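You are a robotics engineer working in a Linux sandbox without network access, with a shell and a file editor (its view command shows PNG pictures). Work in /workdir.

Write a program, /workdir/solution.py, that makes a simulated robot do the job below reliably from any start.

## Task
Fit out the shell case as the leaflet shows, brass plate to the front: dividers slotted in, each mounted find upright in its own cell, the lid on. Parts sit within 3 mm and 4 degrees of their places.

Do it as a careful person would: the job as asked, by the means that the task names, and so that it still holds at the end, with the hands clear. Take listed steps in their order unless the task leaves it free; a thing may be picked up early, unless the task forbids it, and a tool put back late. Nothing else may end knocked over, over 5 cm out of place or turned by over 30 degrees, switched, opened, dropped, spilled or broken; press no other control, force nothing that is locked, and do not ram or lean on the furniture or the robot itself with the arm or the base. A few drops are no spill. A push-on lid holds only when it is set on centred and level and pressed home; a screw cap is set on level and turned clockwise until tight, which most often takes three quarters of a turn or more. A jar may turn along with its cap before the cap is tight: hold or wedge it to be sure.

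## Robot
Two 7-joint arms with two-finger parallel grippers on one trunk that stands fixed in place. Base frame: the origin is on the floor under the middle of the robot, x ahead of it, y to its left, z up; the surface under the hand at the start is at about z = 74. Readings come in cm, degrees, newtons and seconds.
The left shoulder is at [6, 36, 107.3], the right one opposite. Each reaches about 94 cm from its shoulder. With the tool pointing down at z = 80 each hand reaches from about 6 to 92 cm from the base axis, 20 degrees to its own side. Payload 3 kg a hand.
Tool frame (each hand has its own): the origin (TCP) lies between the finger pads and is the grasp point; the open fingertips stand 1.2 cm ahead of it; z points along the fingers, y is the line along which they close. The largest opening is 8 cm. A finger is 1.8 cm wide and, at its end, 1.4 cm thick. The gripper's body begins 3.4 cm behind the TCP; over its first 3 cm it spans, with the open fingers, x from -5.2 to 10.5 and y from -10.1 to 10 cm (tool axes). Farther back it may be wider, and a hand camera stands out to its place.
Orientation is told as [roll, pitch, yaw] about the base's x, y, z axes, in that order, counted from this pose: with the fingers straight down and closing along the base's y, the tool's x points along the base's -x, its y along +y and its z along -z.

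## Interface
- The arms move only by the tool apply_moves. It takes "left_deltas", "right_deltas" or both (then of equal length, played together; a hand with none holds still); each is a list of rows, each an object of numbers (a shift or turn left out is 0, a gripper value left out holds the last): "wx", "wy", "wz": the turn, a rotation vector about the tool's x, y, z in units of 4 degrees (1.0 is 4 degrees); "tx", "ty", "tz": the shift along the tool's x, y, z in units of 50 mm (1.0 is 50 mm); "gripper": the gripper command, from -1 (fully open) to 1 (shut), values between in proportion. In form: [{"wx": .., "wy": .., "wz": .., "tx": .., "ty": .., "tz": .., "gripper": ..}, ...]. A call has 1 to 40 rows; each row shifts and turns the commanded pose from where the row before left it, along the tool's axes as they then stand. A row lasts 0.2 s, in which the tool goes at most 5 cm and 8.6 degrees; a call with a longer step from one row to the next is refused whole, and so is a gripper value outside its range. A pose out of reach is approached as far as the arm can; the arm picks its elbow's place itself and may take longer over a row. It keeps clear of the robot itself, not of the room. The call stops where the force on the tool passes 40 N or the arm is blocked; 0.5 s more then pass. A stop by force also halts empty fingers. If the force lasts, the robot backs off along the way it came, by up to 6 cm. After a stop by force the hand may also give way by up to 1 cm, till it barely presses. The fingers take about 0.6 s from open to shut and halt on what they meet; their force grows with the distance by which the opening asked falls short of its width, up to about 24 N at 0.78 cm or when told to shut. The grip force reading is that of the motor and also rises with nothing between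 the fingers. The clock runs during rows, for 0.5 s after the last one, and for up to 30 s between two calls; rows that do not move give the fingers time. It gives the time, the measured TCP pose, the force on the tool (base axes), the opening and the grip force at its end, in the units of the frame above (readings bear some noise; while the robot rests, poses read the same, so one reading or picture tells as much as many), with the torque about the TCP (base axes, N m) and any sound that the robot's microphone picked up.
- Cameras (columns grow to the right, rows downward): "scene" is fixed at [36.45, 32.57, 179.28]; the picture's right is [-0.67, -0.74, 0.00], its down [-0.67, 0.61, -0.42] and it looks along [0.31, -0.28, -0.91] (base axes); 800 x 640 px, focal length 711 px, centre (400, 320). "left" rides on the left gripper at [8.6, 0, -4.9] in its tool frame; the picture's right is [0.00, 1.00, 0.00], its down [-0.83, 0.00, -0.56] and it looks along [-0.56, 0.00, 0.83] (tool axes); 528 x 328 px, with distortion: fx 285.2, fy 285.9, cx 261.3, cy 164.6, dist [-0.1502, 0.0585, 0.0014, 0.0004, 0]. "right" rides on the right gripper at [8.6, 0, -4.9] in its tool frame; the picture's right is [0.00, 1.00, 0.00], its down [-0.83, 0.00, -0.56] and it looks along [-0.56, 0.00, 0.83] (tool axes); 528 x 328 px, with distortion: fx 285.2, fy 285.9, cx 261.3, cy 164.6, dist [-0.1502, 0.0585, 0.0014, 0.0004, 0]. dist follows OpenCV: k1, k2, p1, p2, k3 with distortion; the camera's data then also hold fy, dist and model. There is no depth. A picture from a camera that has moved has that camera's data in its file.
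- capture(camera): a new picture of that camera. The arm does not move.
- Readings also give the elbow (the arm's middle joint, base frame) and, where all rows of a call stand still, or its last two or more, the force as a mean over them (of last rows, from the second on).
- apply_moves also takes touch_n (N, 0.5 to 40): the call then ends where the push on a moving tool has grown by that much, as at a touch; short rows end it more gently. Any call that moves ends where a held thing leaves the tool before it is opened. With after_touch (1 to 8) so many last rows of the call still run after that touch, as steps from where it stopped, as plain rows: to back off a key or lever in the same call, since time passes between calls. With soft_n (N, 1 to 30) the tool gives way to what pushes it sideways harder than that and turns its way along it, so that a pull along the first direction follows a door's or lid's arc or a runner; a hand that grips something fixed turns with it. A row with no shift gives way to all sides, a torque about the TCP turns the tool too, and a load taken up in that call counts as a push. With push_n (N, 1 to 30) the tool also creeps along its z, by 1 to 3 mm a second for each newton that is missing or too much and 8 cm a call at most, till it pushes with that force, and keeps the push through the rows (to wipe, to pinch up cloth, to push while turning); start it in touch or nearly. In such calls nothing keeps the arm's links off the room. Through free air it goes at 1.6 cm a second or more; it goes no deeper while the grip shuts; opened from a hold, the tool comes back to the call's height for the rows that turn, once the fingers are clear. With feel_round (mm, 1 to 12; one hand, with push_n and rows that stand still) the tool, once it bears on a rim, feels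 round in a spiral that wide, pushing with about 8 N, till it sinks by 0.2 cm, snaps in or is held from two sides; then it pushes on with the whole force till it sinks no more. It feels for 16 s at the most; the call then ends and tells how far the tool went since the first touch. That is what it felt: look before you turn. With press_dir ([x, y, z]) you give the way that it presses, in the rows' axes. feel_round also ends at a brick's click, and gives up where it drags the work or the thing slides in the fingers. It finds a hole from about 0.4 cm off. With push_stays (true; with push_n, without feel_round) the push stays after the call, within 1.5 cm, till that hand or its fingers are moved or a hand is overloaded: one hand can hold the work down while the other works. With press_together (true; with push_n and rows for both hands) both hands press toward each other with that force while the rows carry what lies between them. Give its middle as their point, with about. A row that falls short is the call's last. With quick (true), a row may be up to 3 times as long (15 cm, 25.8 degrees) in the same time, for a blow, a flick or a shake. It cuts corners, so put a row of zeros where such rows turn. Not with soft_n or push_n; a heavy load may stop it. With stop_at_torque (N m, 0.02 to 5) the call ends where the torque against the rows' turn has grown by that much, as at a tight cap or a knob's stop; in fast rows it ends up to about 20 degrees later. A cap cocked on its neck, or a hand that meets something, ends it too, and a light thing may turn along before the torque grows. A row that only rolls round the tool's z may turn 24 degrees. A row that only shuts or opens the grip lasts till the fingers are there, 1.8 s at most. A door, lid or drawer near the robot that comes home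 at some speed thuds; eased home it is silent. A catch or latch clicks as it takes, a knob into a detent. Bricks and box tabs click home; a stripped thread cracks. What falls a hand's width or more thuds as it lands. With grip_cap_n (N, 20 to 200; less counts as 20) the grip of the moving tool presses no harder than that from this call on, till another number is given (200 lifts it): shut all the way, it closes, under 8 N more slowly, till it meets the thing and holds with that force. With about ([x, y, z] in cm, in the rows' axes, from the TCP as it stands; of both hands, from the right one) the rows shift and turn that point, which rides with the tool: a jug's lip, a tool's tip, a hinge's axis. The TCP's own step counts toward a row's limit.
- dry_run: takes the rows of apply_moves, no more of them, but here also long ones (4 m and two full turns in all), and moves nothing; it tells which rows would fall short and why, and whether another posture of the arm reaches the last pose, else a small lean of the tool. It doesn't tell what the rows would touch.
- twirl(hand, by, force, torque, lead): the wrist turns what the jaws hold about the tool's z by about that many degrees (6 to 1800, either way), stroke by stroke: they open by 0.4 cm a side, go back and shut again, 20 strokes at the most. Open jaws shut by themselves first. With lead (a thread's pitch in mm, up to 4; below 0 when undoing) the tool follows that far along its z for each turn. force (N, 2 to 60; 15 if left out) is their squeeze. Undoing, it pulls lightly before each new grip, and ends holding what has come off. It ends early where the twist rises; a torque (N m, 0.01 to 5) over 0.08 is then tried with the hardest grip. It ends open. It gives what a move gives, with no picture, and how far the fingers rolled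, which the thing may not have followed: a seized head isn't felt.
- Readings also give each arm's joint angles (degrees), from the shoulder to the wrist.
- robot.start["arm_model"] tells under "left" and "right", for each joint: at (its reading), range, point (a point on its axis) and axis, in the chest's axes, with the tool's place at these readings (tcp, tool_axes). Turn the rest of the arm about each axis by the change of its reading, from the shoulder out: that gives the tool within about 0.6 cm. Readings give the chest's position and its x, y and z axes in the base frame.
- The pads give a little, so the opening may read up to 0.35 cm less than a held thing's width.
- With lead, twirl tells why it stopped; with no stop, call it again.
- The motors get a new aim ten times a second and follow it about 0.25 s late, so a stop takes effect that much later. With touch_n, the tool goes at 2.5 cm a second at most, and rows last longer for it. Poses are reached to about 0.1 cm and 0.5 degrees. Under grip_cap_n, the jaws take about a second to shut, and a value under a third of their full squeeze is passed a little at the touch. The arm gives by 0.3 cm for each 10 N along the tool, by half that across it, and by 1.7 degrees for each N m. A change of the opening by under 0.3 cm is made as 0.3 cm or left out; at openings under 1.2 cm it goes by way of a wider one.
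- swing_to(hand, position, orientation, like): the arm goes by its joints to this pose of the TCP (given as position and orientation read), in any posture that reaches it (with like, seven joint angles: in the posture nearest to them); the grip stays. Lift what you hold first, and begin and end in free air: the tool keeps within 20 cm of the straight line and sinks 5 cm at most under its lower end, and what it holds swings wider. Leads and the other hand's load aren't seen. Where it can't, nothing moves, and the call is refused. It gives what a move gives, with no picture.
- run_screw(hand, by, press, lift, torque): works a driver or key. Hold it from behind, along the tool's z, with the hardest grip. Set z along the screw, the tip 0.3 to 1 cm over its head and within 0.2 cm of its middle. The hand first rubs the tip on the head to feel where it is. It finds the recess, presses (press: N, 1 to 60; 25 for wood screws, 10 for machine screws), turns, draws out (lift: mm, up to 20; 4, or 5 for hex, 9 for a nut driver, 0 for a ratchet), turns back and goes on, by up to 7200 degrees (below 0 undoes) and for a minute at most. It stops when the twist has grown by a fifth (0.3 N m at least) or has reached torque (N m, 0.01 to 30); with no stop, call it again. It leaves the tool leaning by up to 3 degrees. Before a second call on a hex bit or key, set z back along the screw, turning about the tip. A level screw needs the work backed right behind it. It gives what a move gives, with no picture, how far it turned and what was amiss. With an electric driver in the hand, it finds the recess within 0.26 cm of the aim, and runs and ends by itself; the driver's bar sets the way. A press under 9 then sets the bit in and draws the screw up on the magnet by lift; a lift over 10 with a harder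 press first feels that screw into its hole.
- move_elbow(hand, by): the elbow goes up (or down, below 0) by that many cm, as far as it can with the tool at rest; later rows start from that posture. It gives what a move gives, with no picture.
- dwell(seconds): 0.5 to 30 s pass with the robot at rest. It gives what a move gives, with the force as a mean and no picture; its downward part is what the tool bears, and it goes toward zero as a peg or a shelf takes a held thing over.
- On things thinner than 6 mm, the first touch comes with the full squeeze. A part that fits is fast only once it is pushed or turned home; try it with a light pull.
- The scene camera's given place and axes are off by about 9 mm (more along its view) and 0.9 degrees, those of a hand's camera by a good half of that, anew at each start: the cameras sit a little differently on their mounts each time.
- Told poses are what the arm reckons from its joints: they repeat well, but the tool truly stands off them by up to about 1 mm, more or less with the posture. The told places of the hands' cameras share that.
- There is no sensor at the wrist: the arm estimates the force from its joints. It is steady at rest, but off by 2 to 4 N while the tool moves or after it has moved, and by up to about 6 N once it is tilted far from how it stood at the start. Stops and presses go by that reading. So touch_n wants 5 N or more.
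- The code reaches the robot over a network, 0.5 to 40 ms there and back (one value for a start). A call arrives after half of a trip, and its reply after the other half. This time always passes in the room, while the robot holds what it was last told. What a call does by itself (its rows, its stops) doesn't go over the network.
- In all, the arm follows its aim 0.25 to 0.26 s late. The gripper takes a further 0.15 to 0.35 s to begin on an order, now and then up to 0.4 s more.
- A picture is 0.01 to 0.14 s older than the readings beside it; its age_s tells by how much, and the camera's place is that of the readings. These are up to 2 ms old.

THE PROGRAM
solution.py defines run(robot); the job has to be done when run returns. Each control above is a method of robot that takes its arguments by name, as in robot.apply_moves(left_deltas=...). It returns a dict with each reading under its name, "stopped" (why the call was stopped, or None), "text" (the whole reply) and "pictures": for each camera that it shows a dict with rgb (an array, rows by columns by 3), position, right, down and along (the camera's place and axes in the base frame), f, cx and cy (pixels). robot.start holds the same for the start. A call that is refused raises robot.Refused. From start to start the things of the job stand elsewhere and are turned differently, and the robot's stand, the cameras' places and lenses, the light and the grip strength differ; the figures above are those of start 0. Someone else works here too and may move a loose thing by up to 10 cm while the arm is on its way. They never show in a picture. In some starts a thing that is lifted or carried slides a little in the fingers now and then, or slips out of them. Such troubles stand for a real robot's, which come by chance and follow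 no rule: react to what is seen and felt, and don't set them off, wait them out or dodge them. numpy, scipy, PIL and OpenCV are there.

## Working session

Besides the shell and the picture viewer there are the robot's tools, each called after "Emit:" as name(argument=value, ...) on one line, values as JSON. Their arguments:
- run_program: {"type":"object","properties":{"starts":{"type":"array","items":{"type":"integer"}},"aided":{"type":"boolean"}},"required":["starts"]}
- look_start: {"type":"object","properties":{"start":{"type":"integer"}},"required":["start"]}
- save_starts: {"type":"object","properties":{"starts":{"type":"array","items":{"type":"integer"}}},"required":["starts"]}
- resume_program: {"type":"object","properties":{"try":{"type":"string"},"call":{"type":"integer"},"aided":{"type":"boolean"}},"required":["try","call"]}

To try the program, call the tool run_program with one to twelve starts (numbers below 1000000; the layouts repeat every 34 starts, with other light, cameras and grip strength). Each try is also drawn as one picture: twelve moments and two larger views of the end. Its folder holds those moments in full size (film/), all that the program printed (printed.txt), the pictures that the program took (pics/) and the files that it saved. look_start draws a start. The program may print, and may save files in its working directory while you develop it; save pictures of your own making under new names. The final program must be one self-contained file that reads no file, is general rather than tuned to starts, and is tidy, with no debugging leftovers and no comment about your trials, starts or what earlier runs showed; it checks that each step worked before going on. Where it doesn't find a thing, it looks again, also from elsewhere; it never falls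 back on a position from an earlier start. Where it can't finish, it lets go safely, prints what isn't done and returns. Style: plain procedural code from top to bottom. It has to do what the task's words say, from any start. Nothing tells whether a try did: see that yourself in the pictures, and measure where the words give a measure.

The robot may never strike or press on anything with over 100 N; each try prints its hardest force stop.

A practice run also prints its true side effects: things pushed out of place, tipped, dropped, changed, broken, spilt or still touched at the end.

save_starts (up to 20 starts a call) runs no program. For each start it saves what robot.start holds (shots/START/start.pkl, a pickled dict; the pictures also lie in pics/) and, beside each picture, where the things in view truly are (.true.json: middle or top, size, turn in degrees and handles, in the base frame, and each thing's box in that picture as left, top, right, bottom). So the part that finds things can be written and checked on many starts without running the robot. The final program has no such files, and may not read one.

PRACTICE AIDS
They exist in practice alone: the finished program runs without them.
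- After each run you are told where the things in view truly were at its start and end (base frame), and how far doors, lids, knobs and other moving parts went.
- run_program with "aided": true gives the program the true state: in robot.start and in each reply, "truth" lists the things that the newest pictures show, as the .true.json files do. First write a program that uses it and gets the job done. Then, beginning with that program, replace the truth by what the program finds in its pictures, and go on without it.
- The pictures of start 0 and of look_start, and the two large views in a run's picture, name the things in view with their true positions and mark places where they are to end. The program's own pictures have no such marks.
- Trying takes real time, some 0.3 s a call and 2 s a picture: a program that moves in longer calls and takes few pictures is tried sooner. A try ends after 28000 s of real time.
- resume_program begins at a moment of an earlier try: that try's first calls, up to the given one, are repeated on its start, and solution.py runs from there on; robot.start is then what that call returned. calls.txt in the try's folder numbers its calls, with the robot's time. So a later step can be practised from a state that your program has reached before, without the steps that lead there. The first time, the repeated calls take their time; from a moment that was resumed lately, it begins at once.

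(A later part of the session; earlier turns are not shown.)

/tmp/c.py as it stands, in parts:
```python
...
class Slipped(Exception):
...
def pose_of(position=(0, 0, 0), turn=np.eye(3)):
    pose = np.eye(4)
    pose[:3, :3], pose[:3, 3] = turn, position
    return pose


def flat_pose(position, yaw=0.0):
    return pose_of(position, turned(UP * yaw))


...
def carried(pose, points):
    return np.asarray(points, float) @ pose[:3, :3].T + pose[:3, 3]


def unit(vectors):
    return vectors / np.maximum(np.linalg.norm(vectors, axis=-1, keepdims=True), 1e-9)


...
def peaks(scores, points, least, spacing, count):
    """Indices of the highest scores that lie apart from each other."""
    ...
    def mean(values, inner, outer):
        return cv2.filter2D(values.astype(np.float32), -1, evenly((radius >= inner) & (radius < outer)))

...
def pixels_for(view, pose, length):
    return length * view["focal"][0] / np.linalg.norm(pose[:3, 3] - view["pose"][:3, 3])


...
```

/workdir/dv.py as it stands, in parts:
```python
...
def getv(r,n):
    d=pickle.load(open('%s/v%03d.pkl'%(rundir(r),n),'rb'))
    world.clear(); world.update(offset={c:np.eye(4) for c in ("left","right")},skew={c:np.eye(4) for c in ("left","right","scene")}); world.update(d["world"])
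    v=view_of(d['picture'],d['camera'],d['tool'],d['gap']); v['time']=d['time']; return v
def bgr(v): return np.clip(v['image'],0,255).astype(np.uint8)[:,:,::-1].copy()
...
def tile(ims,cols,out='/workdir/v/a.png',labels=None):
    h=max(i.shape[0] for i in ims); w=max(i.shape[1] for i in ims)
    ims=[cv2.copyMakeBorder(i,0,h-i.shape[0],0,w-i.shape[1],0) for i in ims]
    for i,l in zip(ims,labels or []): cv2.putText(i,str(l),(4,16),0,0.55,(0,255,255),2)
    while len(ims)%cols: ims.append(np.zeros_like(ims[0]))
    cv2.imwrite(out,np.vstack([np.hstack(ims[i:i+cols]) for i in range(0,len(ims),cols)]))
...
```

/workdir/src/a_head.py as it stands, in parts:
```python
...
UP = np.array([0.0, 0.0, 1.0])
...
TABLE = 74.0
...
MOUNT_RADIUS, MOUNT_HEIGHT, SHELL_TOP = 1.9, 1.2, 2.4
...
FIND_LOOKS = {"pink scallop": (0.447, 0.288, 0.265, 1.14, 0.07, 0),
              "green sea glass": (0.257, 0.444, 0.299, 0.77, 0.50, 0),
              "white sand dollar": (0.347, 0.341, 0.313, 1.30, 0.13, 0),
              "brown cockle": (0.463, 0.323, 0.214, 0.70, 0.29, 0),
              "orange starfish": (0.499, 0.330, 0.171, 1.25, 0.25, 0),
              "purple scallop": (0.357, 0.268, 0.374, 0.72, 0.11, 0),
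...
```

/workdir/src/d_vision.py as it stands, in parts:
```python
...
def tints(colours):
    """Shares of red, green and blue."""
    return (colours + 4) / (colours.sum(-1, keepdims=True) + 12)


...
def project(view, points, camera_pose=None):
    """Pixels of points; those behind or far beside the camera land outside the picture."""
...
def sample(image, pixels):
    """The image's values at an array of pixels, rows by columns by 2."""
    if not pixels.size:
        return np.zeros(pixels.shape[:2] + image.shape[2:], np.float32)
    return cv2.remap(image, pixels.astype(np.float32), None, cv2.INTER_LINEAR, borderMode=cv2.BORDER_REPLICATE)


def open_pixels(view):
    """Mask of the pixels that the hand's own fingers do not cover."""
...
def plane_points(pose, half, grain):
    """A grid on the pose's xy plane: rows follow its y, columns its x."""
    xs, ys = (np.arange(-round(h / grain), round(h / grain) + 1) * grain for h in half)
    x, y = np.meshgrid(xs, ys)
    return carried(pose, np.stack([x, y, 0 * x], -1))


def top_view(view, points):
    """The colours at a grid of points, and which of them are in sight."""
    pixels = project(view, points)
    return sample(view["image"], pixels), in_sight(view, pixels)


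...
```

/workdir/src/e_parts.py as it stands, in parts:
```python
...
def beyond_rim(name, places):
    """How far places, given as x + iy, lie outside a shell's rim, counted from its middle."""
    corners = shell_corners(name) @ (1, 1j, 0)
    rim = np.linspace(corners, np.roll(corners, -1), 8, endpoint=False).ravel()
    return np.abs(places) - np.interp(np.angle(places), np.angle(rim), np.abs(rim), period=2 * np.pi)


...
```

Emit:
run_program(starts=[123,131,135,136,137,138], aided=true)

```text
start 123: the program ran to its end; ended at 922 s after 540 calls; force stops 0; side effects: none; picture: runs/060_start123/film.png
truly, at the start (base frame, cm): long divider middle [80.5, 32.4, 76.1], turned -94.0 degrees; short divider middle [82.6, -23.5, 76.1], turned -90.0 degrees; long divider middle [85.3, 32.1, 76.1], turned -94.0 degrees; short divider middle [87.4, -23.5, 76.1], turned -90.0 degrees; mounted pink scallop middle [68.3, -31.3, 75.8], turned -90.0 degrees; mounted green sea glass middle [54.6, -16.6, 75.3], turned -21.0 degrees; mounted white sand dollar middle [78.5, -22.3, 75.7], turned -20.0 degrees; mounted brown cockle middle [54.8, -29.8, 75.6], turned 85.0 degrees; mounted orange starfish middle [77.9, -12.4, 75.8], turned 2.0 degrees; mounted purple scallop middle [62.9, -30.9, 75.8], turned -2.0 degrees; mounted blue sea glass middle [75.8, -31.3, 75.6], turned -67.0 degrees; mounted beige whelk middle [71.9, -11.3, 76.1], turned 126.0 degrees; mounted yellow cockle middle [68.3, -23.5, 75.9], turned -113.0 degrees; glazed case lid middle [65.6, 33.3, 76.5], turned -94.0 degrees; shell case middle [73.8, 4.5, 76.3], turned -90.0 degrees; case lid board middle [70.7, 33.0, 74.8], turned -94.0 degrees
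truly, at the end (base frame, cm): long divider middle [68.6, 4.8, 76.5], turned -91.0 degrees; short divider middle [65.5, 8.4, 76.5], turned -2.0 degrees; long divider middle [62.4, 5.0, 76.5], turned -92.0 degrees; short divider middle [65.4, 1.4, 76.5], turned -2.0 degrees; mounted pink scallop middle [64.9, -31.3, 75.8], turned -90.0 degrees; mounted green sea glass middle [71.9, 4.6, 76.0], turned -92.0 degrees; mounted brown cockle middle [58.5, -2.1, 76.1], turned -116.0 degrees; mounted orange starfish middle [71.0, -2.6, 76.3], turned -172.0 degrees; mounted purple scallop middle [60.3, -19.8, 75.7], turned 21.0 degrees; mounted blue sea glass middle [66.3, -11.3, 75.6], turned -76.0 degrees; mounted beige whelk middle [64.1, -1.4, 77.4], turned 135.0 degrees; mounted yellow cockle middle [61.5, -8.3, 74.9], turned 169.0 degrees; glazed case lid middle [65.6, 33.3, 76.5], turned -94.0 degrees; case lid board middle [70.7, 33.0, 74.8], turned -94.0 degrees; mounted shell board middle [69.3, -23.5, 74.8], turned -90.0 degrees

start 131: the program ran to its end; ended at 914 s after 554 calls; force stops 0; side effects: none; picture: runs/060_start131/film.png
truly, at the start (base frame, cm): long divider middle [81.5, 29.1, 76.1], turned -91.0 degrees; short divider middle [82.6, -28.5, 76.1], turned -90.0 degrees; long divider middle [86.3, 29.1, 76.1], turned -91.0 degrees; short divider middle [87.4, -28.5, 76.1], turned -90.0 degrees; mounted pink scallop middle [68.3, -36.3, 75.8], turned -90.0 degrees; mounted green sea glass middle [58.0, -15.9, 75.6], turned -125.0 degrees; mounted white sand dollar middle [75.8, -28.5, 75.7], turned -90.0 degrees; mounted brown cockle middle [56.5, -22.2, 75.9], turned 98.0 degrees; mounted orange starfish middle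 [76.9, -21.8, 75.8], turned 52.0 degrees; mounted purple scallop middle [58.0, -32.8, 75.8], turned 129.0 degrees; mounted blue sea glass middle [74.8, -36.8, 75.6], turned -105.0 degrees; mounted beige whelk middle [68.6, -17.7, 76.1], turned -134.0 degrees; mounted yellow cockle middle [68.3, -28.5, 75.9], turned -113.0 degrees; glazed case lid middle [66.5, 29.3, 76.5], turned -91.0 degrees; case lid board middle [71.7, 29.3, 74.8], turned -91.0 degrees; shell case middle [73.8, -0.5, 76.3], turned -90.0 degrees
truly, at the end (base frame, cm): long divider middle [68.2, -0.2, 76.5], turned 91.0 degrees; short divider middle [65.0, 3.3, 76.5], turned -180.0 degrees; long divider middle [62.0, -0.2, 76.5], turned -90.0 degrees; short divider middle [65.1, -3.7, 76.5], turned 0.0 degrees; mounted pink scallop middle [64.6, -23.1, 75.8], turned -107.0 degrees; mounted green sea glass middle [59.3, -17.2, 75.6], turned -123.0 degrees; mounted white sand dollar middle [68.7, -19.0, 75.7], turned -128.0 degrees; mounted brown cockle middle [65.1, 6.7, 76.3], turned -91.0 degrees; mounted orange starfish middle [65.8, -6.7, 76.3], turned 136.0 degrees; mounted purple scallop middle [65.5, -30.5, 75.8], turned -110.0 degrees; mounted blue sea glass middle [69.5, -29.5, 75.6], turned -101.0 degrees; mounted beige whelk middle [65.4, -17.3, 76.1], turned -140.0 degrees; mounted yellow cockle middle [63.0, -14.7, 75.2], turned -174.0 degrees; glazed case lid middle [65.1, 29.3, 76.5], turned -91.0 degrees; mounted shell board middle [69.8, -28.5, 74.8], turned -90.0 degrees; case lid board middle [70.3, 29.3, 74.8], turned -91.0 degrees

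start 135: the program ran to its end; ended at 972 s after 578 calls; force stops 0; side effects: none; picture: runs/060_start135/film.png
truly, at the start (base frame, cm): long divider middle [81.3, 33.9, 76.1], turned -85.0 degrees; short divider middle [82.6, -23.5, 76.1], turned -90.0 degrees; long divider middle [86.1, 34.3, 76.1], turned -85.0 degrees; short divider middle [87.4, -23.5, 76.1], turned -90.0 degrees; mounted pink scallop middle [68.3, -31.3, 75.8], turned -90.0 degrees; mounted green sea glass middle [58.8, -14.3, 75.6], turned 112.0 degrees; mounted white sand dollar middle [75.8, -23.5, 75.7], turned -90.0 degrees; mounted brown cockle middle [60.1, -37.1, 75.7], turned -109.0 degrees; mounted orange starfish middle [76.7, -17.7, 75.8], turned -151.0 degrees; mounted purple scallop middle [56.0, -25.9, 75.8], turned -85.0 degrees; mounted blue sea glass middle [77.7, -29.6, 75.6], turned 11.0 degrees; mounted beige whelk middle [68.3, -15.7, 76.1], turned -44.0 degrees; mounted yellow cockle middle [68.3, -23.5, 75.9], turned -113.0 degrees; glazed case lid middle [66.4, 32.6, 76.5], turned -85.0 degrees; case lid board middle [71.6, 33.0, 74.8], turned -85.0 degrees; mounted shell board middle [72.8, -23.5, 74.8], turned -90.0 degrees
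truly, at the end (base frame, cm): long divider middle [67.9, 5.7, 76.5], turned -87.0 degrees; short divider middle [64.6, 9.1, 76.5], turned -177.0 degrees; long divider middle [61.7, 5.4, 76.5], turned -87.0 degrees; short divider middle [65.0, 2.0, 76.5], turned -177.0 degrees; mounted pink scallop middle [64.8, -31.3, 75.8], turned -90.0 degrees; mounted green sea glass middle [70.9, 5.8, 76.0], turned -88.0 degrees; mounted white sand dollar middle [71.2, -1.1, 76.1], turned -160.0 degrees; mounted brown cockle middle [60.1, -4.0, 79.2], turned -119.0 degrees; mounted orange starfish middle [68.9, -5.7, 79.6], turned -157.0 degrees; mounted purple scallop middle [59.7, -13.6, 75.8], turned -106.0 degrees; mounted blue sea glass middle [68.6, -7.9, 75.6], turned 5.0 degrees; mounted beige whelk middle [60.2, -1.1, 77.4], turned -38.0 degrees; mounted yellow cockle middle [65.9, -9.0, 74.9], turned -50.0 degrees; glazed case lid middle [65.5, 32.5, 76.5], turned -85.0 degrees; case lid board middle [70.7, 33.0, 74.8], turned -85.0 degrees; mounted shell board middle [69.3, -23.5, 74.8], turned -90.0 degrees

start 136: the program ran to its end; ended at 859 s after 505 calls; force stops 0; side effects: none; picture: runs/060_start136/film.png
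truly, at the start (base frame, cm): long divider middle [81.1, 39.0, 76.1], turned -84.0 degrees; short divider middle [82.6, -18.5, 76.1], turned -90.0 degrees; long divider middle [85.9, 39.5, 76.1], turned -84.0 degrees; short divider middle [87.4, -18.5, 76.1], turned -90.0 degrees; mounted pink scallop middle [68.3, -26.3, 75.8], turned -90.0 degrees; mounted green sea glass middle [55.1, -14.5, 75.4], turned -27.0 degrees; mounted white sand dollar middle [77.3, -16.6, 75.7], turned 2.0 degrees; mounted brown cockle middle [56.9, -30.8, 75.9], turned 47.0 degrees; mounted orange starfish middle [76.7, -10.0, 75.8], turned -107.0 degrees; mounted purple scallop middle [60.4, -21.1, 75.8], turned -44.0 degrees; mounted blue sea glass middle [75.2, -24.9, 75.6], turned -112.0 degrees; mounted beige whelk middle [68.3, -10.7, 76.1], turned -44.0 degrees; mounted yellow cockle middle [68.3, -18.5, 75.9], turned -113.0 degrees; glazed case lid middle [66.2, 37.4, 76.5], turned -84.0 degrees; case lid board middle [71.4, 38.0, 74.8], turned -84.0 degrees; mounted shell board middle [72.8, -18.5, 74.8], turned -90.0 degrees
truly, at the end (base frame, cm): long divider middle [68.1, 9.8, 76.5], turned -91.0 degrees; short divider middle [65.1, 13.3, 76.5], turned 180.0 degrees; long divider middle [62.0, 9.8, 76.5], turned -90.0 degrees; short divider middle [65.0, 6.3, 76.5], turned 0.0 degrees; mounted pink scallop middle [64.3, -26.2, 75.8], turned -90.0 degrees; mounted green sea glass middle [65.0, -3.8, 74.9], turned 152.0 degrees; mounted white sand dollar middle [71.5, 3.0, 76.1], turned -21.0 degrees; mounted brown cockle middle [52.9, -30.8, 75.9], turned 47.0 degrees; mounted orange starfish middle [69.4, 1.4, 77.0], turned -87.0 degrees; mounted purple scallop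 middle [65.8, 0.6, 77.0], turned -5.0 degrees; mounted blue sea glass middle [59.0, 16.9, 76.0], turned -91.0 degrees; mounted beige whelk middle [64.4, -10.7, 76.1], turned -44.0 degrees; mounted yellow cockle middle [61.9, -7.9, 75.9], turned -100.0 degrees; glazed case lid middle [65.3, 37.3, 76.5], turned -84.0 degrees; case lid board middle [70.4, 37.9, 74.8], turned -84.0 degrees; mounted shell board middle [68.8, -18.5, 74.8], turned -90.0 degrees

start 137: the program ran to its end; ended at 821 s after 485 calls; force stops 0; side effects: none; picture: runs/060_start137/film.png
truly, at the start (base frame, cm): long divider middle [85.4, 34.3, 76.1], turned -86.0 degrees; short divider middle [86.7, -25.4, 76.1], turned -93.0 degrees; long divider middle [90.2, 34.6, 76.1], turned -86.0 degrees; short divider middle [91.5, -25.7, 76.1], turned -93.0 degrees; mounted pink scallop middle [72.0, -32.4, 75.8], turned -93.0 degrees; mounted green sea glass middle [60.5, -15.1, 75.6], turned -147.0 degrees; mounted white sand dollar middle [79.9, -25.1, 75.7], turned -93.0 degrees; mounted brown cockle middle [65.0, -35.3, 75.9], turned -61.0 degrees; mounted orange starfish middle [79.3, -19.5, 75.8], turned -95.0 degrees; mounted purple scallop middle [68.1, -19.6, 75.8], turned -37.0 degrees; mounted blue sea glass middle [79.5, -32.9, 75.6], turned -70.0 degrees; mounted beige whelk middle [72.5, -13.4, 76.1], turned 100.0 degrees; mounted yellow cockle middle [74.2, -26.7, 75.9], turned 80.0 degrees; glazed case lid middle [70.5, 33.3, 76.5], turned -86.0 degrees; shell case middle [78.8, 4.5, 76.3], turned -90.0 degrees; case lid board middle [75.7, 33.7, 74.8], turned -86.0 degrees
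truly, at the end (base frame, cm): long divider middle [72.7, 4.8, 76.5], turned -91.0 degrees; short divider middle [69.7, 8.3, 76.5], turned 180.0 degrees; long divider middle [66.6, 4.9, 76.5], turned -90.0 degrees; short divider middle [69.6, 1.3, 76.5], turned 180.0 degrees; mounted pink scallop middle [64.6, -32.1, 75.8], turned -93.0 degrees; mounted green sea glass middle [64.3, -4.2, 77.1], turned -169.0 degrees; mounted white sand dollar middle [74.1, -13.0, 75.7], turned -55.0 degrees; mounted brown cockle middle [57.6, -34.9, 75.9], turned -61.0 degrees; mounted orange starfish middle [69.4, -13.4, 75.8], turned 35.0 degrees; mounted purple scallop middle [69.5, -2.0, 76.2], turned -89.0 degrees; mounted blue sea glass middle [66.8, -10.6, 75.8], turned -68.0 degrees; mounted beige whelk middle [64.8, -13.3, 76.1], turned 106.0 degrees; mounted yellow cockle middle [63.3, -1.8, 76.3], turned -91.0 degrees; glazed case lid middle [65.0, 33.0, 76.5], turned -86.0 degrees; case lid board middle [70.2, 33.4, 74.8], turned -86.0 degrees; mounted shell board middle [69.4, -24.5, 74.8], turned -93.0 degrees

start 138: the program ran to its end; ended at 872 s after 510 calls; force stops 0; side effects: none; picture: runs/060_start138/film.png
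truly, at the start (base frame, cm): long divider middle [81.0, 44.9, 76.1], turned -85.0 degrees; short divider middle [82.6, -13.5, 76.1], turned -90.0 degrees; long divider middle [85.8, 45.3, 76.1], turned -85.0 degrees; short divider middle [87.4, -13.5, 76.1], turned -90.0 degrees; mounted pink scallop middle [68.2, -22.2, 75.8], turned 44.0 degrees; mounted green sea glass middle [58.2, -4.3, 75.6], turned 62.0 degrees; mounted white sand dollar middle [76.2, -10.3, 75.7], turned -2.0 degrees; mounted brown cockle middle [58.7, -24.1, 75.9], turned -7.0 degrees; mounted orange starfish middle [76.4, -2.6, 75.8], turned 5.0 degrees; mounted purple scallop middle [62.4, -15.2, 75.8], turned 87.0 degrees; mounted blue sea glass middle [75.8, -21.3, 75.6], turned -67.0 degrees; mounted beige whelk middle [68.3, -5.7, 76.1], turned -44.0 degrees; mounted yellow cockle middle [68.3, -13.5, 75.9], turned -113.0 degrees; glazed case lid middle [66.1, 43.5, 76.5], turned -85.0 degrees; mounted shell board middle [72.8, -13.5, 74.8], turned -90.0 degrees; shell case middle [73.8, 14.5, 76.3], turned -90.0 degrees
truly, at the end (base frame, cm): long divider middle [68.0, 14.9, 76.5], turned -91.0 degrees; short divider middle [64.9, 18.5, 76.5], turned 179.0 degrees; long divider middle [61.7, 15.0, 76.5], turned -91.0 degrees; short divider middle [64.8, 11.4, 76.5], turned -1.0 degrees; mounted pink scallop middle [62.8, -22.2, 75.8], turned 44.0 degrees; mounted green sea glass middle [64.0, 8.9, 76.0], turned 156.0 degrees; mounted white sand dollar middle [71.0, 1.4, 74.9], turned 20.0 degrees; mounted brown cockle middle [64.2, 22.2, 76.3], turned -1.0 degrees; mounted orange starfish middle [64.4, 14.6, 76.2], turned -21.0 degrees; mounted purple scallop middle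 [58.5, 2.4, 75.7], turned 4.0 degrees; mounted blue sea glass middle [70.0, -21.4, 75.6], turned -71.0 degrees; mounted beige whelk middle [72.5, -21.0, 75.8], turned 69.0 degrees; mounted yellow cockle middle [60.6, -2.5, 75.9], turned -101.0 degrees; glazed case lid middle [64.6, 43.4, 76.5], turned -85.0 degrees; case lid board middle [69.7, 43.9, 74.8], turned -85.0 degrees; shell case middle [64.9, 14.9, 76.3], turned -91.0 degrees
```

```bash
cd /workdir; grep -H "STRAY\|skip\|EVENT\|Stopped\|Trace" runs/060_*/printed.txt | sed 's#runs/060_start##; s#/printed.txt:# #' | cut -c1-170; grep -h DRY runs/060_*/printed.txt | cut -c1-330; grep -h "evened\|fingers" runs/060_start123/printed.txt
```

```text
123 STRAY white sand dollar 62 lean -1 [ 73.07 -12.05] ([63.4, -8.5, 72.6], 180)
123 STRAY purple scallop 68 lean 80 [ 61.1  -22.03] ([60.3, -19.8, 75.7], 165)
123 STRAY yellow cockle 74 lean 70 [59.95 -6.26] ([61.5, -8.3, 74.9], 160)
123 STRAY orange starfish 83 lean -1 [69.76 -3.42] ([71.0, -2.6, 76.3], 151)
123 STRAY beige whelk 89 lean -1 [63.15 -3.78] ([64.1, -1.3, 77.4], 60)
123 STRAY brown cockle 96 lean -1 [63.62 -1.08] ([58.5, -2.1, 76.1], 160)
123 STRAY blue sea glass 102 lean 0 [ 66.3  -11.37] ([66.3, -11.3, 75.6], 0)
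131 STRAY white sand dollar 63 lean 0 [ 72.12 -21.05] ([68.6, -19.3, 75.7], 164)
131 STRAY purple scallop 69 lean 50 [ 60.59 -18.29] ([65.7, -31.1, 76.8], 44)
131 STRAY yellow cockle 75 lean 0 [ 60.48 -12.89] ([63.0, -14.7, 75.2], 153)
131 STRAY green sea glass 81 lean 0 [ 59.52 -17.19] ([59.3, -17.2, 75.6], 0)
131 STRAY orange starfish 87 lean 0 [67.64 -6.33] ([65.8, -6.8, 76.3], 149)
131 STRAY pink scallop 94 lean 25 [ 67.19 -22.36] ([64.6, -23.1, 75.8], 0)
131 STRAY blue sea glass 103 lean 0 [ 69.49 -29.55] ([69.5, -29.5, 75.6], 0)
135 STRAY purple scallop 69 lean 50 [ 60.71 -12.87] ([59.7, -13.6, 75.8], 0)
135 STRAY yellow cockle 75 lean -1 [ 61.8  -12.07] ([66.3, -8.4, 74.9], 160)
135 STRAY orange starfish 84 lean -1 [68.86 -5.62] ([68.9, -5.7, 79.6], 0)
135 STRAY beige whelk 90 lean -1 [61.63 -4.8 ] ([61.2, -5.0, 79.9], 0)
135 STRAY brown cockle 97 lean -1 [60.57 -4.08] ([60.1, -4.0, 79.2], 37)
135 STRAY blue sea glass 103 lean -1 [65.96 -8.21] ([68.6, -7.9, 75.6], 27)
136 STRAY purple scallop 64 lean 90 [63.78 -0.92] ([65.8, 0.6, 77.0], 92)
136 STRAY yellow cockle 70 lean -1 [61.48 -7.54] ([62.0, -7.6, 75.9], 0)
136 STRAY green sea glass 76 lean -1 [63.12 -1.93] ([65.0, -3.8, 74.9], 175)
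136 STRAY orange starfish 82 lean -1 [68.73  0.25] ([69.8, 1.5, 77.7], 108)
137 STRAY white sand dollar 60 lean -1 [ 74.16 -12.88] ([74.1, -13.0, 75.7], 0)
137 STRAY green sea glass 72 lean -1 [65.79 -4.74] ([64.3, -4.2, 77.1], 89)
137 STRAY orange starfish 78 lean -1 [70.85 -6.77] ([68.7, -12.4, 75.8], 151)
137 STRAY blue sea glass 87 lean 25 [67.69 -9.44] ([66.8, -10.6, 75.8], 39)
138 STRAY white sand dollar 58 lean -1 [70.85 -0.83] ([71.0, 1.4, 74.9], 163)
138 STRAY purple scallop 64 lean -1 [60.85 -3.49] ([58.5, 2.5, 75.7], 115)
138 STRAY yellow cockle 70 lean -1 [60.55 -2.2 ] ([60.6, -2.5, 75.9], 0)
138 STRAY green sea glass 76 lean 25 [62.73  6.1 ] ([64.1, 8.9, 76.0], 180)
138 STRAY beige whelk 85 lean 90 [61.41  2.  ] ([72.5, -21.0, 75.8], 141)
138 STRAY brown cockle 92 lean 50 [64.55 20.96] ([64.2, 22.2, 76.3], 0)
DRY left 0 left [ 0. -1. -0.] [-1.  0.  0.] 14 25.1 every row is in reach
DRY left 0 right [ 0.  1. -0.] [-0. -0. -1.] 20 25.1 every row is in reach
DRY left 90 left [ 0. -1. -0.] [-0. -0.  1.] 20 -99.0 every row is in reach
DRY left 90 right [ 0.  1. -0.] [ 1. -0. -0.] 30 25.1 every row is in reach
DRY left 180 left [ 0. -1. -0.] [ 1. -0.  0.] 30 25.1 every row is in reach
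DRY left 180 right [ 0.  1. -0.] [0. 0. 1.] 20 -99.0 every row is in reach
DRY left 270 left [ 0. -1. -0.] [ 0.  0. -1.] 20 25.1 every row is in reach
DRY left 270 right [ 0.  1. -0.] [-1.  0.  0.] 14 25.1 every row is in reach
DRY right 0 left [ 0. -1. -0.] [-0. -0.  1.] 20 -99.0 every row is in reach
DRY right 0 right [ 0.  1. -0.] [-1.  0.  0.] 14 25.1 every row is in reach
DRY right 90 left [ 0. -1. -0.] [ 1. -0.  0.] 30 25.1 every row is in reach
DRY right 90 right [ 0.  1. -0.] [-0. -0. -1.] 20 25.1 every row is in reach
DRY right 180 left [ 0. -1. -0.] [ 0.  0. -1.] 20 25.1 every row is in reach
DRY right 180 right [ 0.  1. -0.] [ 1. -0. -0.] 30 25.1 every row is in reach
DRY right 270 left [ 0. -1. -0.] [-1.  0. -0.] 14 25.1 every row is in reach
DRY right 270 right [ 0.  1. -0.] [0. 0. 1.] 20 -99.0 every row is in reach
   evened [-0.6  -0.22  0.7   0.27 -0.54  0.94] [73.79 4.53 74.00 | y -0.03 t 0.00 0.00]
   fingers left 0.93 [-0.02  0.01  0.  ]
   evened [-0.15 -0.28 -0.36  0.38  0.23  0.97] [73.78 4.44 74.00 | y 0.38 t 0.00 0.00]
   fingers right 0.97 [-0.01 -0.01 -0.04]
```

```bash
cd /workdir; cat > sd.py <<'EOF'
"""stray cases of a run"""
from dv import *
import re
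def cases(pat='060'):
    out=[]
    for r in sorted(glob.glob('/workdir/runs/%s_*'%pat)):
        for l in open(r+'/printed.txt'):
            m=re.match(r'STRAY (.*) (\d+) lean \S+ \[(.*?)\] \(\[(.*?)\], (\d+)\)',l)
            if m: out.append((r,m[1],int(m[2]),np.array(m[3].split(),float),np.array(m[4].split(','),float),int(m[5])))
    return out
def crop(v,c,half=4.5,size=130,im=None):
    p=project(v,c); k=int(pixels_for(v,pose_of(c),half))
    im=bgr(v) if im is None else im
    M=np.float32([[size/2/k,0,size/2-p[0]*size/2/k],[0,size/2/k,size/2-p[1]*size/2/k]])
    return cv2.warpAffine(im,M,(size,size),flags=cv2.INTER_CUBIC)
if __name__=='__main__':
    ims=[];lab=[]
    for i,(r,name,n,pt_,c,t) in enumerate(cases()):
        ims.append(np.hstack([crop(getv(r,n+k),c) for k in range(3)]+[np.zeros((130,6,3),np.uint8)])); lab.append('%d t%d'%(i,t))
    tile(ims,4,labels=lab)
EOF
python3 sd.py
```

```text
(no output)
```

View /workdir/v/a.png

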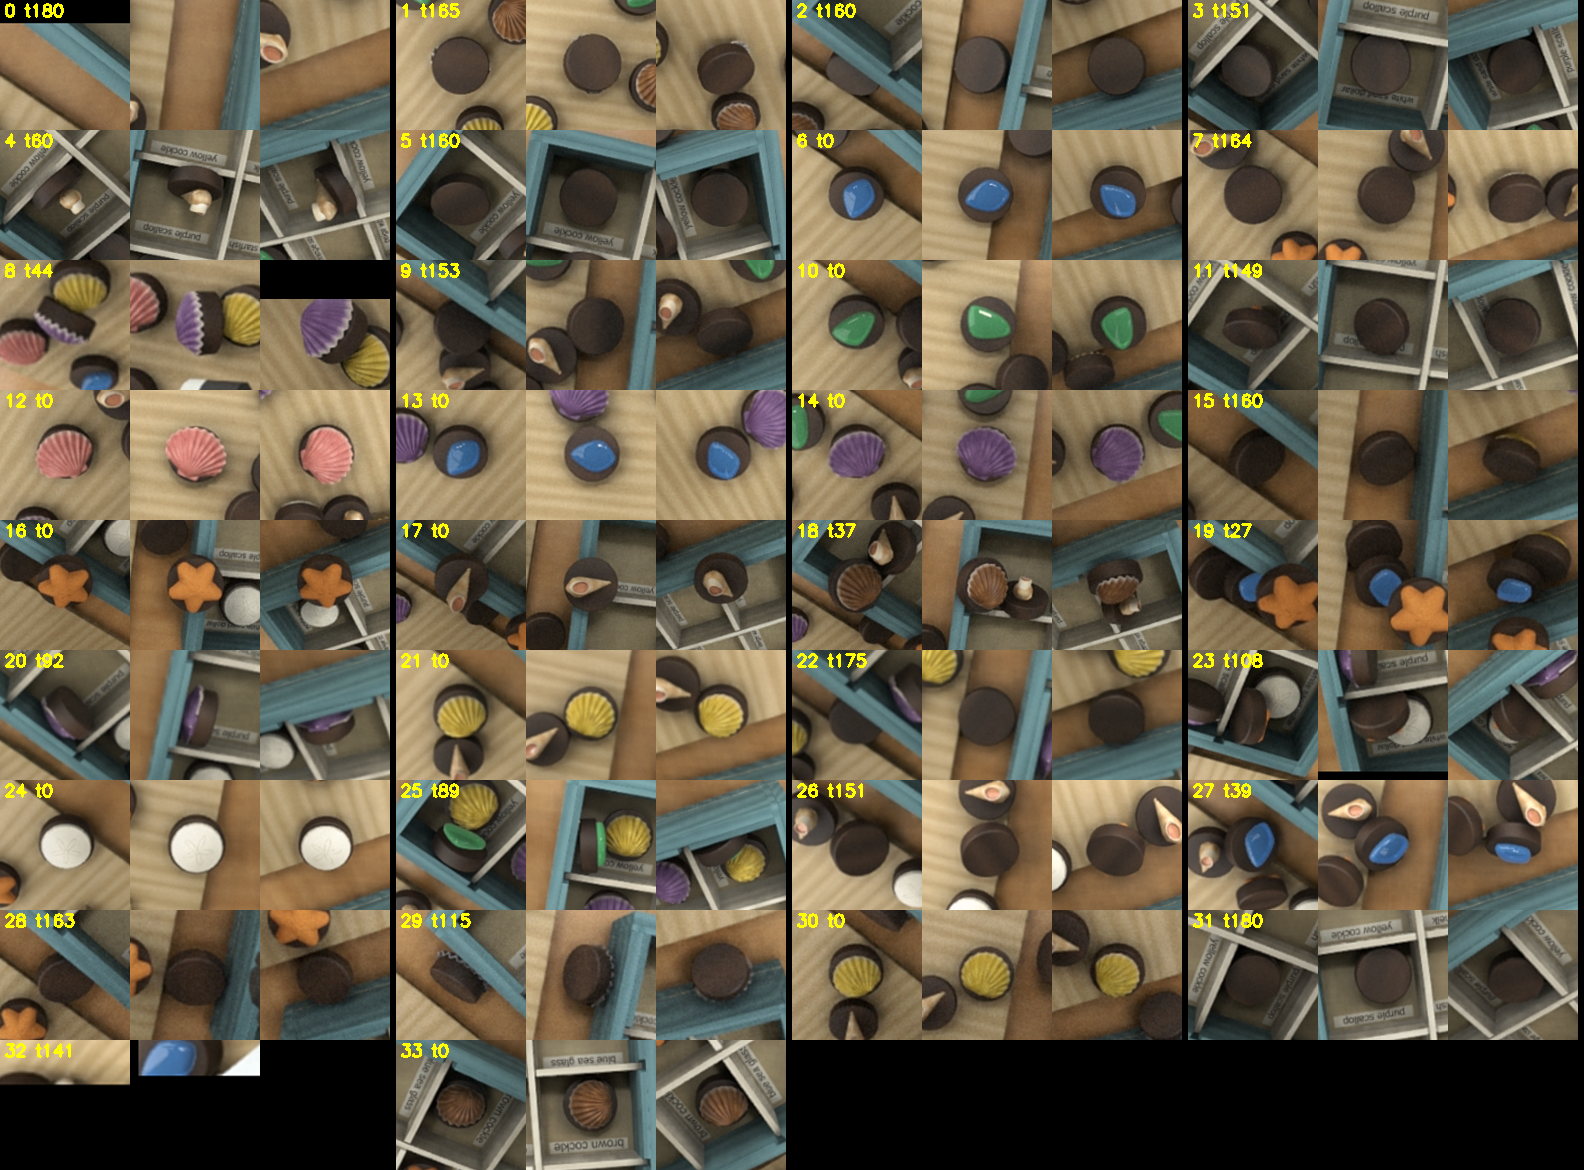

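```bash
cd /workdir; cat > t60.py <<'EOF'
from sd import *
ims=[];lab=[]
def dusk(v):
    im=cv2.GaussianBlur(v['image'],(0,0),0.9); r,g,b=np.moveaxis(tints(im),-1,0)
    return np.clip(np.min([(0.055-g+b)/0.015,(r-g-0.02)/0.012],0),-1,1)
for i,(r,name,n,pt_,c,t) in enumerate(cases()):
    row=[]
    for k in range(3):
        v=getv(r,n+k)
        if t>140 and c[2]>74 and k==1:
            col,_=top_view(v,plane_points(flat_pose(c+(0,0,1)),(0.6,0.6),0.1)); m=col.mean((0,1)); T=tints(m); print(i,m,'r-g %.3f g-b %.3f'%(T[0]-T[1],T[1]-T[2]))
        row.append(crop(v,c,im=np.dstack([(127+127*dusk(v)).astype(np.uint8)]*3)))
    ims.append(np.hstack(row+[np.full((130,6,3),(0,0,255),np.uint8)])); lab.append('%d t%d'%(i,t))
tile(ims,4,labels=lab)
EOF
python3 t60.py
```

```text
1 [81.15 66.36 56.6 ] r-g 0.068 g-b 0.045
2 [80.87 72.15 65.99] r-g 0.038 g-b 0.027
3 [70.16 60.27 53.31] r-g 0.051 g-b 0.036
5 [51.3  42.09 36.18] r-g 0.065 g-b 0.042
7 [69.59 55.18 45.29] r-g 0.079 g-b 0.054
9 [58.12 48.94 42.27] r-g 0.057 g-b 0.041
11 [55.01 44.51 37.1 ] r-g 0.071 g-b 0.050
15 [43.14 35.03 28.78] r-g 0.068 g-b 0.053
22 [60.22 51.83 45.81] r-g 0.049 g-b 0.035
26 [61.55 48.96 40.26] r-g 0.077 g-b 0.053
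28 [49.7  37.56 28.6 ] r-g 0.095 g-b 0.070
31 [68.19 56.89 49.73] r-g 0.060 g-b 0.038
32 [ 65.52 104.67 151.38] r-g -0.117 g-b -0.140
```

View /workdir/v/a.png

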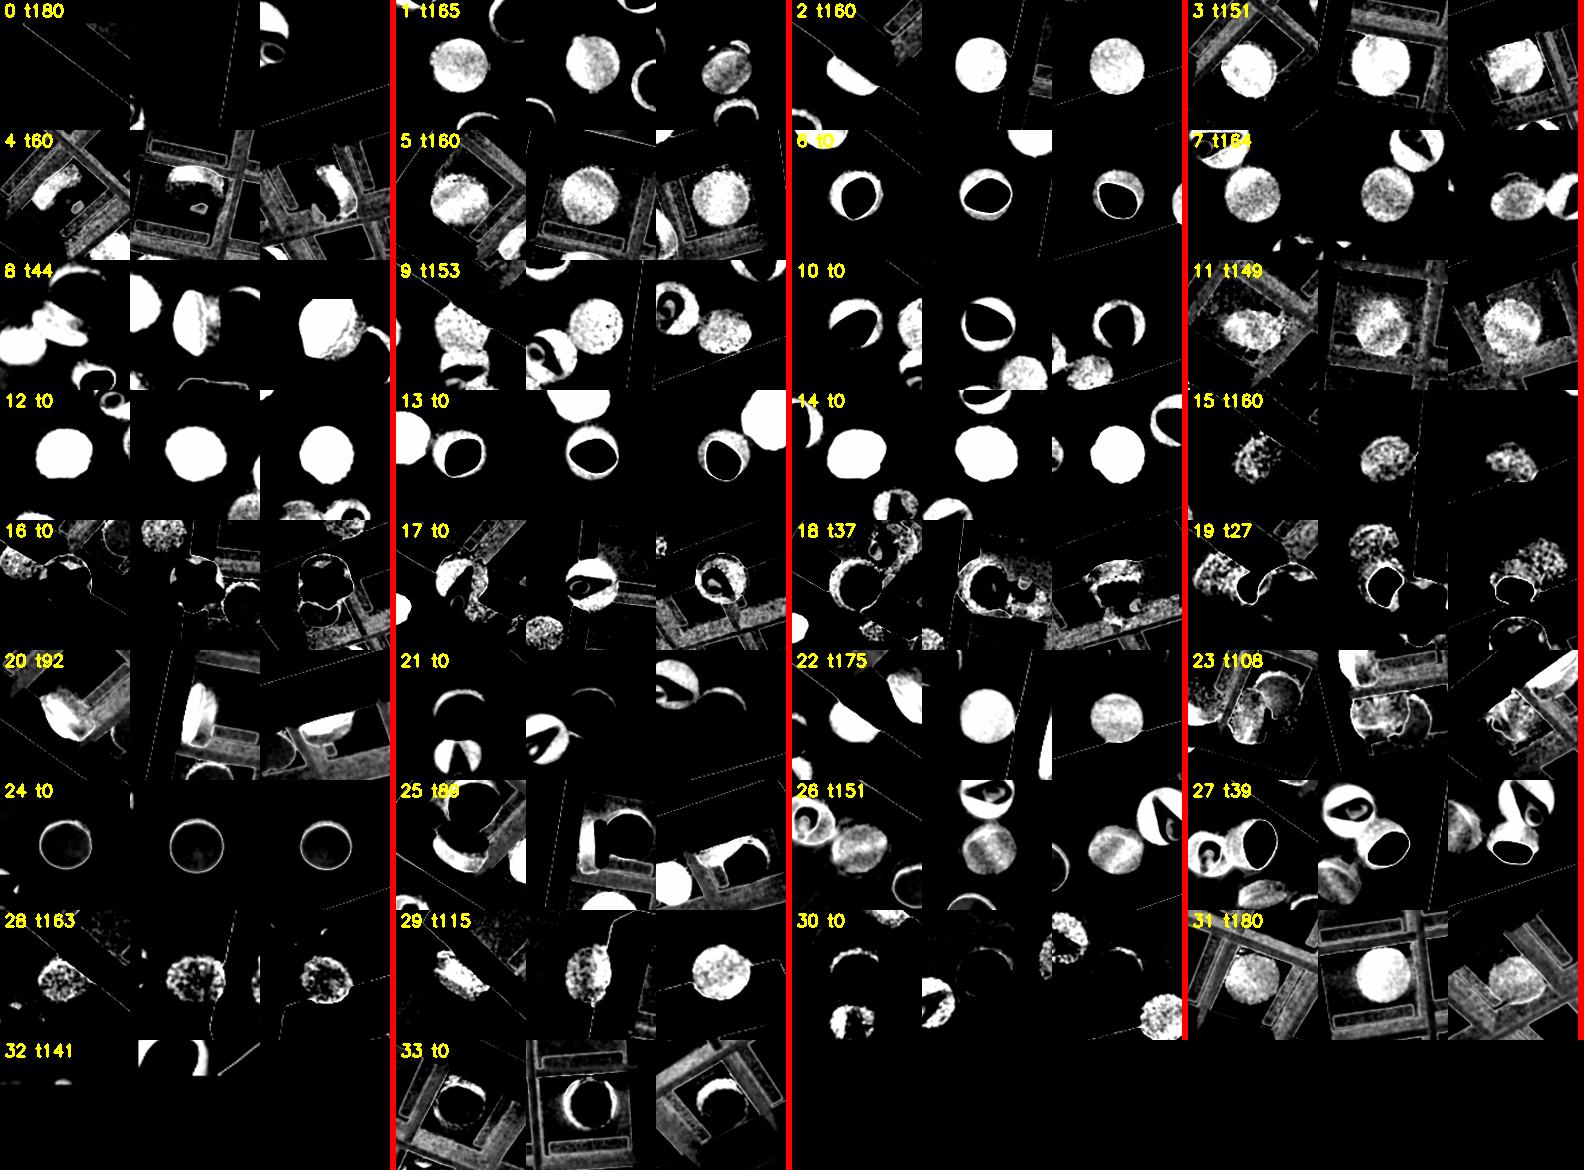

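```bash
cd /workdir; cat > t61.py <<'EOF'
from sd import *
import time
def find_evidence(view, name):
    """How much each pixel looks like a mount and like this shell, from -1 to 1; the case may hide either."""
    colours = cv2.GaussianBlur(view["image"], (0, 0), 0.9)
    red, green, blue = np.moveaxis(tints(colours), -1, 0)
    mount = np.min([(red - 1.7 * green + 0.7 * blue - 0.005) / 0.012, (red - green - 0.02) / 0.012, (0.2 - red + blue) / 0.02,
                    (green - blue + 0.02) / 0.02, (110 - colours.max(-1)) / 15], 0)
    shell = (0.035 + 0.3 * np.ptp(FIND_LOOKS[name][:3]) - np.linalg.norm(tints(colours) - FIND_LOOKS[name][:3], axis=-1)) / 0.02
    evidence = np.clip(np.dstack([mount, np.maximum(mount, shell), shell]), -1, 1)
    return np.float32(np.where((green - red > 0.05)[..., None] & (evidence < 0), -0.2, evidence) * open_pixels(view)[..., None])

def find_surface(name):
    """Patches of equal area on a find, about its mount's middle: points, normals, and how surely the shell covers them."""
    turns = np.exp(2.39996j * np.arange(48))
    places = MOUNT_RADIUS * np.sqrt((np.arange(48) + 0.5) / 48) * turns
    covered = beyond_rim(name, np.outer(np.abs(places), turns)) < 0
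    level, outward = (np.c_[each.real, each.imag, np.zeros(48)] for each in (places, turns))
    side = MOUNT_RADIUS * outward + np.outer(np.linspace(-0.55, 0.5, 48), UP)
    top = level + np.outer(0.6 + 0.9 * covered.mean(1) * (1 - np.abs(places) / 2.5), UP)
    return (np.vstack([level - 0.6 * UP, side, top]), np.vstack([0 * level - UP, 1.25 * outward, 0 * level + UP]),
            np.r_[np.zeros(96, int), covered.any(1) * 1 + covered.all(1)])

def axis_turns(axes):
    across = unit(np.cross(axes, (0.6, 0.8, 0.001)))
    return np.stack([across, np.cross(axes, across), axes], -1)

def explained(views, evidences, surface, middles, axes):
    points, normals, kinds = surface
    turns = axis_turns(axes).transpose(0, 2, 1)
    points, normals = middles[:, None] + points @ turns, normals @ turns
    score = 0
    for view, evidence in zip(views, evidences):
        facing = np.maximum((unit(view["pose"][:3, 3] - points) * normals).sum(-1), 0)
        score += (facing * sample(evidence, project(view, points))[:, np.arange(len(kinds)), kinds]).sum(1)
    return score / 50 / len(views)

def spot_stray(views, name, point):
    rng = np.random.default_rng(0)
    evidences, surface = [find_evidence(view, name) for view in views], find_surface(name)
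    grid = np.array([plane_points(flat_pose((*point[:2], TABLE + z)), (14, 14), 0.5) for z in np.arange(0.7, 6.5, 0.5)])
    flat = grid.reshape(len(grid), -1, 3)
    dark = sum(sample(np.sqrt(cv2.GaussianBlur(np.maximum(e[..., int("scallop" in name)], 0), (0, 0), 13)), project(v, flat)) for v, e in zip(views, evidences))
    best = []
    for index in peaks(dark, flat, 0.5, 3, 10):
      for half in (1, -1):
        middles = flat[index] + rng.normal(0, (0.6, 0.6, 0.9), (600, 3)); axes = unit(rng.normal(size=(600, 3))); axes[:, 2] = half * np.abs(axes[:, 2])
        for spread in np.geomspace(0.5, 0.04, 8):
            scores = explained(views, evidences, surface, middles, axes)
            order = np.argsort(-scores)[:12]
            top = scores[order[0]], middles[order[0]], axes[order[0]]
            if top[0] < 0.6 - 1.3 * spread: break
            middles = np.repeat(middles[order], 16, 0) + rng.normal(0, spread, (192, 3))
            axes = unit(np.repeat(axes[order], 16, 0) + rng.normal(0, spread * 0.7, (192, 3)))
        best.append(top)
    best.sort(key=lambda b: -b[0])
    return best
if __name__=='__main__':
  ims=[];lab=[]
  H={'scallop':1.0,'glass':0.8,'dollar':0.9,'cockle':1.1,'starfish':1.0,'whelk':1.3}
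  for i,(r,name,n,pt_,c,t) in enumerate(cases()):
    views=[getv(r,n+k) for k in range(3)]; t0=time.time()
    B=spot_stray(views,name,pt_); dt=time.time()-t0
    cen=lambda b: b[1]+b[2]*(H[name.split()[-1]]-0.6)
    near=[b for b in B if np.linalg.norm(cen(b)-c)<1.8] or B
    b=near[0]; others=[x for x in B if np.linalg.norm(x[1]-b[1])>2]
    print('%2d %-18s t%3d | %.2f t%3.0f'%(i,name,t,b[0],np.degrees(np.arccos(b[2][2]))),cen(b)-c,'| next',*['%.2f t%.0f'%(x[0],np.degrees(np.arccos(x[2][2]))) for x in others[:2]],'%.1fs'%dt)
    P=pose_of(b[1],axis_turns(b[2])); row=[]
    for v in views:
        im=cv2.resize(bgr(v),None,fx=1,fy=1); a=np.radians(np.arange(0,360,15))
        for z,col in ((-0.6,(0,0,255)),(0.6,(0,255,0))):
            for p in project(v,carried(P,np.c_[1.9*np.cos(a),1.9*np.sin(a),0*a+z])): cv2.circle(im,tuple(np.round(p*8).astype(int).tolist()),3,col,-1,cv2.LINE_AA,3)
        row.append(crop(v,c,3.3,im=im))
    ims.append(np.hstack(row+[np.zeros((130,6,3),np.uint8)])); lab.append('%d'%i)
  tile(ims,4,labels=lab)
EOF
python3 t61.py
```

```text
 0 white sand dollar  t180 | 0.41 t144 [ 4.   -5.16  2.31] | next 0.00 t102 -0.00 t71 0.9s
 1 purple scallop     t165 | 0.88 t146 [ 0.04  0.16 -0.03] | next 0.47 t161 0.46 t152 1.4s
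 2 yellow cockle      t160 | 0.63 t164 [ 0.07 -0.04 -0.23] | next 0.61 t48 0.61 t48 1.8s
 3 orange starfish    t151 | 0.74 t137 [ 0.24 -0.05 -0.39] | next 0.58 t144 0.57 t142 1.4s
 4 beige whelk        t 60 | 0.77 t  9 [ 0.48 -0.11  0.32] | next 0.78 t9 0.78 t8 1.8s
 5 brown cockle       t160 | 0.78 t168 [ 0.1  -0.06 -0.36] | next 0.68 t42 0.68 t39 1.8s
 6 blue sea glass     t  0 | 0.79 t157 [-4.82  2.85 -0.64] | next 0.74 t154 0.74 t153 1.7s
 7 white sand dollar  t164 | 0.85 t164 [-0.06  0.1  -0.17] | next 0.35 t145 0.14 t21 1.6s
 8 purple scallop     t 44 | 0.40 t 41 [-0.18  0.06  0.  ] | next 0.79 t159 0.79 t155 1.6s
 9 yellow cockle      t153 | 0.71 t148 [0.18 0.45 0.19] | next 0.83 t138 0.83 t133 1.8s
10 green sea glass    t  0 | 0.80 t158 [ 9.34 -2.08 -0.02] | next 0.75 t148 0.74 t152 1.8s
11 orange starfish    t149 | 0.75 t149 [ 0.03  0.17 -0.25] | next 0.63 t157 0.63 t171 1.8s
12 pink scallop       t  0 | 0.90 t  6 [-0.13 -0.02  0.07] | next 0.91 t17 0.88 t16 1.6s
13 blue sea glass     t  0 | 0.75 t 18 [-0.01  0.05 -0.4 ] | next 0.75 t160 0.75 t159 1.7s
14 purple scallop     t  0 | 0.85 t  4 [-0.03  0.03 -0.29] | next 0.64 t151 0.64 t154 1.6s
15 yellow cockle      t160 | 0.66 t151 [ 0.03  0.05 -0.33] | next 0.64 t44 0.59 t46 1.6s
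16 orange starfish    t  0 | 0.73 t 16 [ 0.03  0.06 -0.43] | next 0.74 t154 0.74 t149 1.5s
17 beige whelk        t  0 | 0.83 t 10 [ 0.18 -0.4  -0.54] | next 0.78 t38 0.78 t40 1.8s
18 brown cockle       t 37 | 0.74 t 23 [-9.72  5.73  0.27] | next 0.74 t53 0.73 t39 1.7s
19 blue sea glass     t 27 | 0.67 t 11 [-0.38 -0.26 -0.45] | next 0.75 t146 0.74 t148 1.3s
20 purple scallop     t 92 | 0.28 t 62 [ 0.15 -0.28 -0.09] | next 0.60 t156 0.60 t159 1.5s
21 yellow cockle      t  0 | 0.55 t 35 [ 0.33 -0.35 -0.18] | next 0.64 t48 0.64 t55 1.5s
22 green sea glass    t175 | 0.73 t148 [ 0.17 -0.03 -0.32] | next 0.64 t156 0.63 t163 1.6s
23 orange starfish    t108 | 0.54 t 93 [ 0.3  -0.23 -0.15] | next 0.60 t28 0.60 t31 1.3s
24 white sand dollar  t  0 | 0.41 t160 [-9.02  0.1  -0.93] | next 0.19 t140 0.10 t61 0.8s
25 green sea glass    t 89 | 0.79 t159 [-12.15   0.91  -6.11] | next 0.77 t153 0.77 t171 1.7s
26 orange starfish    t151 | 0.85 t154 [ 0.28  0.18 -0.17] | next 0.74 t40 0.74 t39 1.7s
27 blue sea glass     t 39 | 0.76 t 20 [-0.08 -0.02 -0.36] | next 0.72 t145 0.68 t146 1.6s
28 white sand dollar  t163 | 0.70 t154 [-0.06 -0.04 -0.12] | next 0.42 t155 0.42 t158 1.3s
29 purple scallop     t115 | 0.70 t146 [-0.02  0.38 -1.07] | next 0.67 t110 0.67 t166 1.4s
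30 yellow cockle      t  0 | 0.59 t 19 [ 0.19 -0.33 -0.6 ] | next 0.68 t169 0.68 t166 1.7s
31 green sea glass    t180 | 0.77 t134 [-0.03 -0.01  0.11] | next 0.47 t163 0.44 t167 1.2s
32 beige whelk        t141 | 0.83 t 41 [-8.79 29.51  0.58] | next 0.80 t31 0.79 t26 1.8s
33 brown cockle       t  0 | 0.71 t  5 [-0.12 -0.07 -0.06] | next 0.74 t12 0.55 t153 1.6s
```

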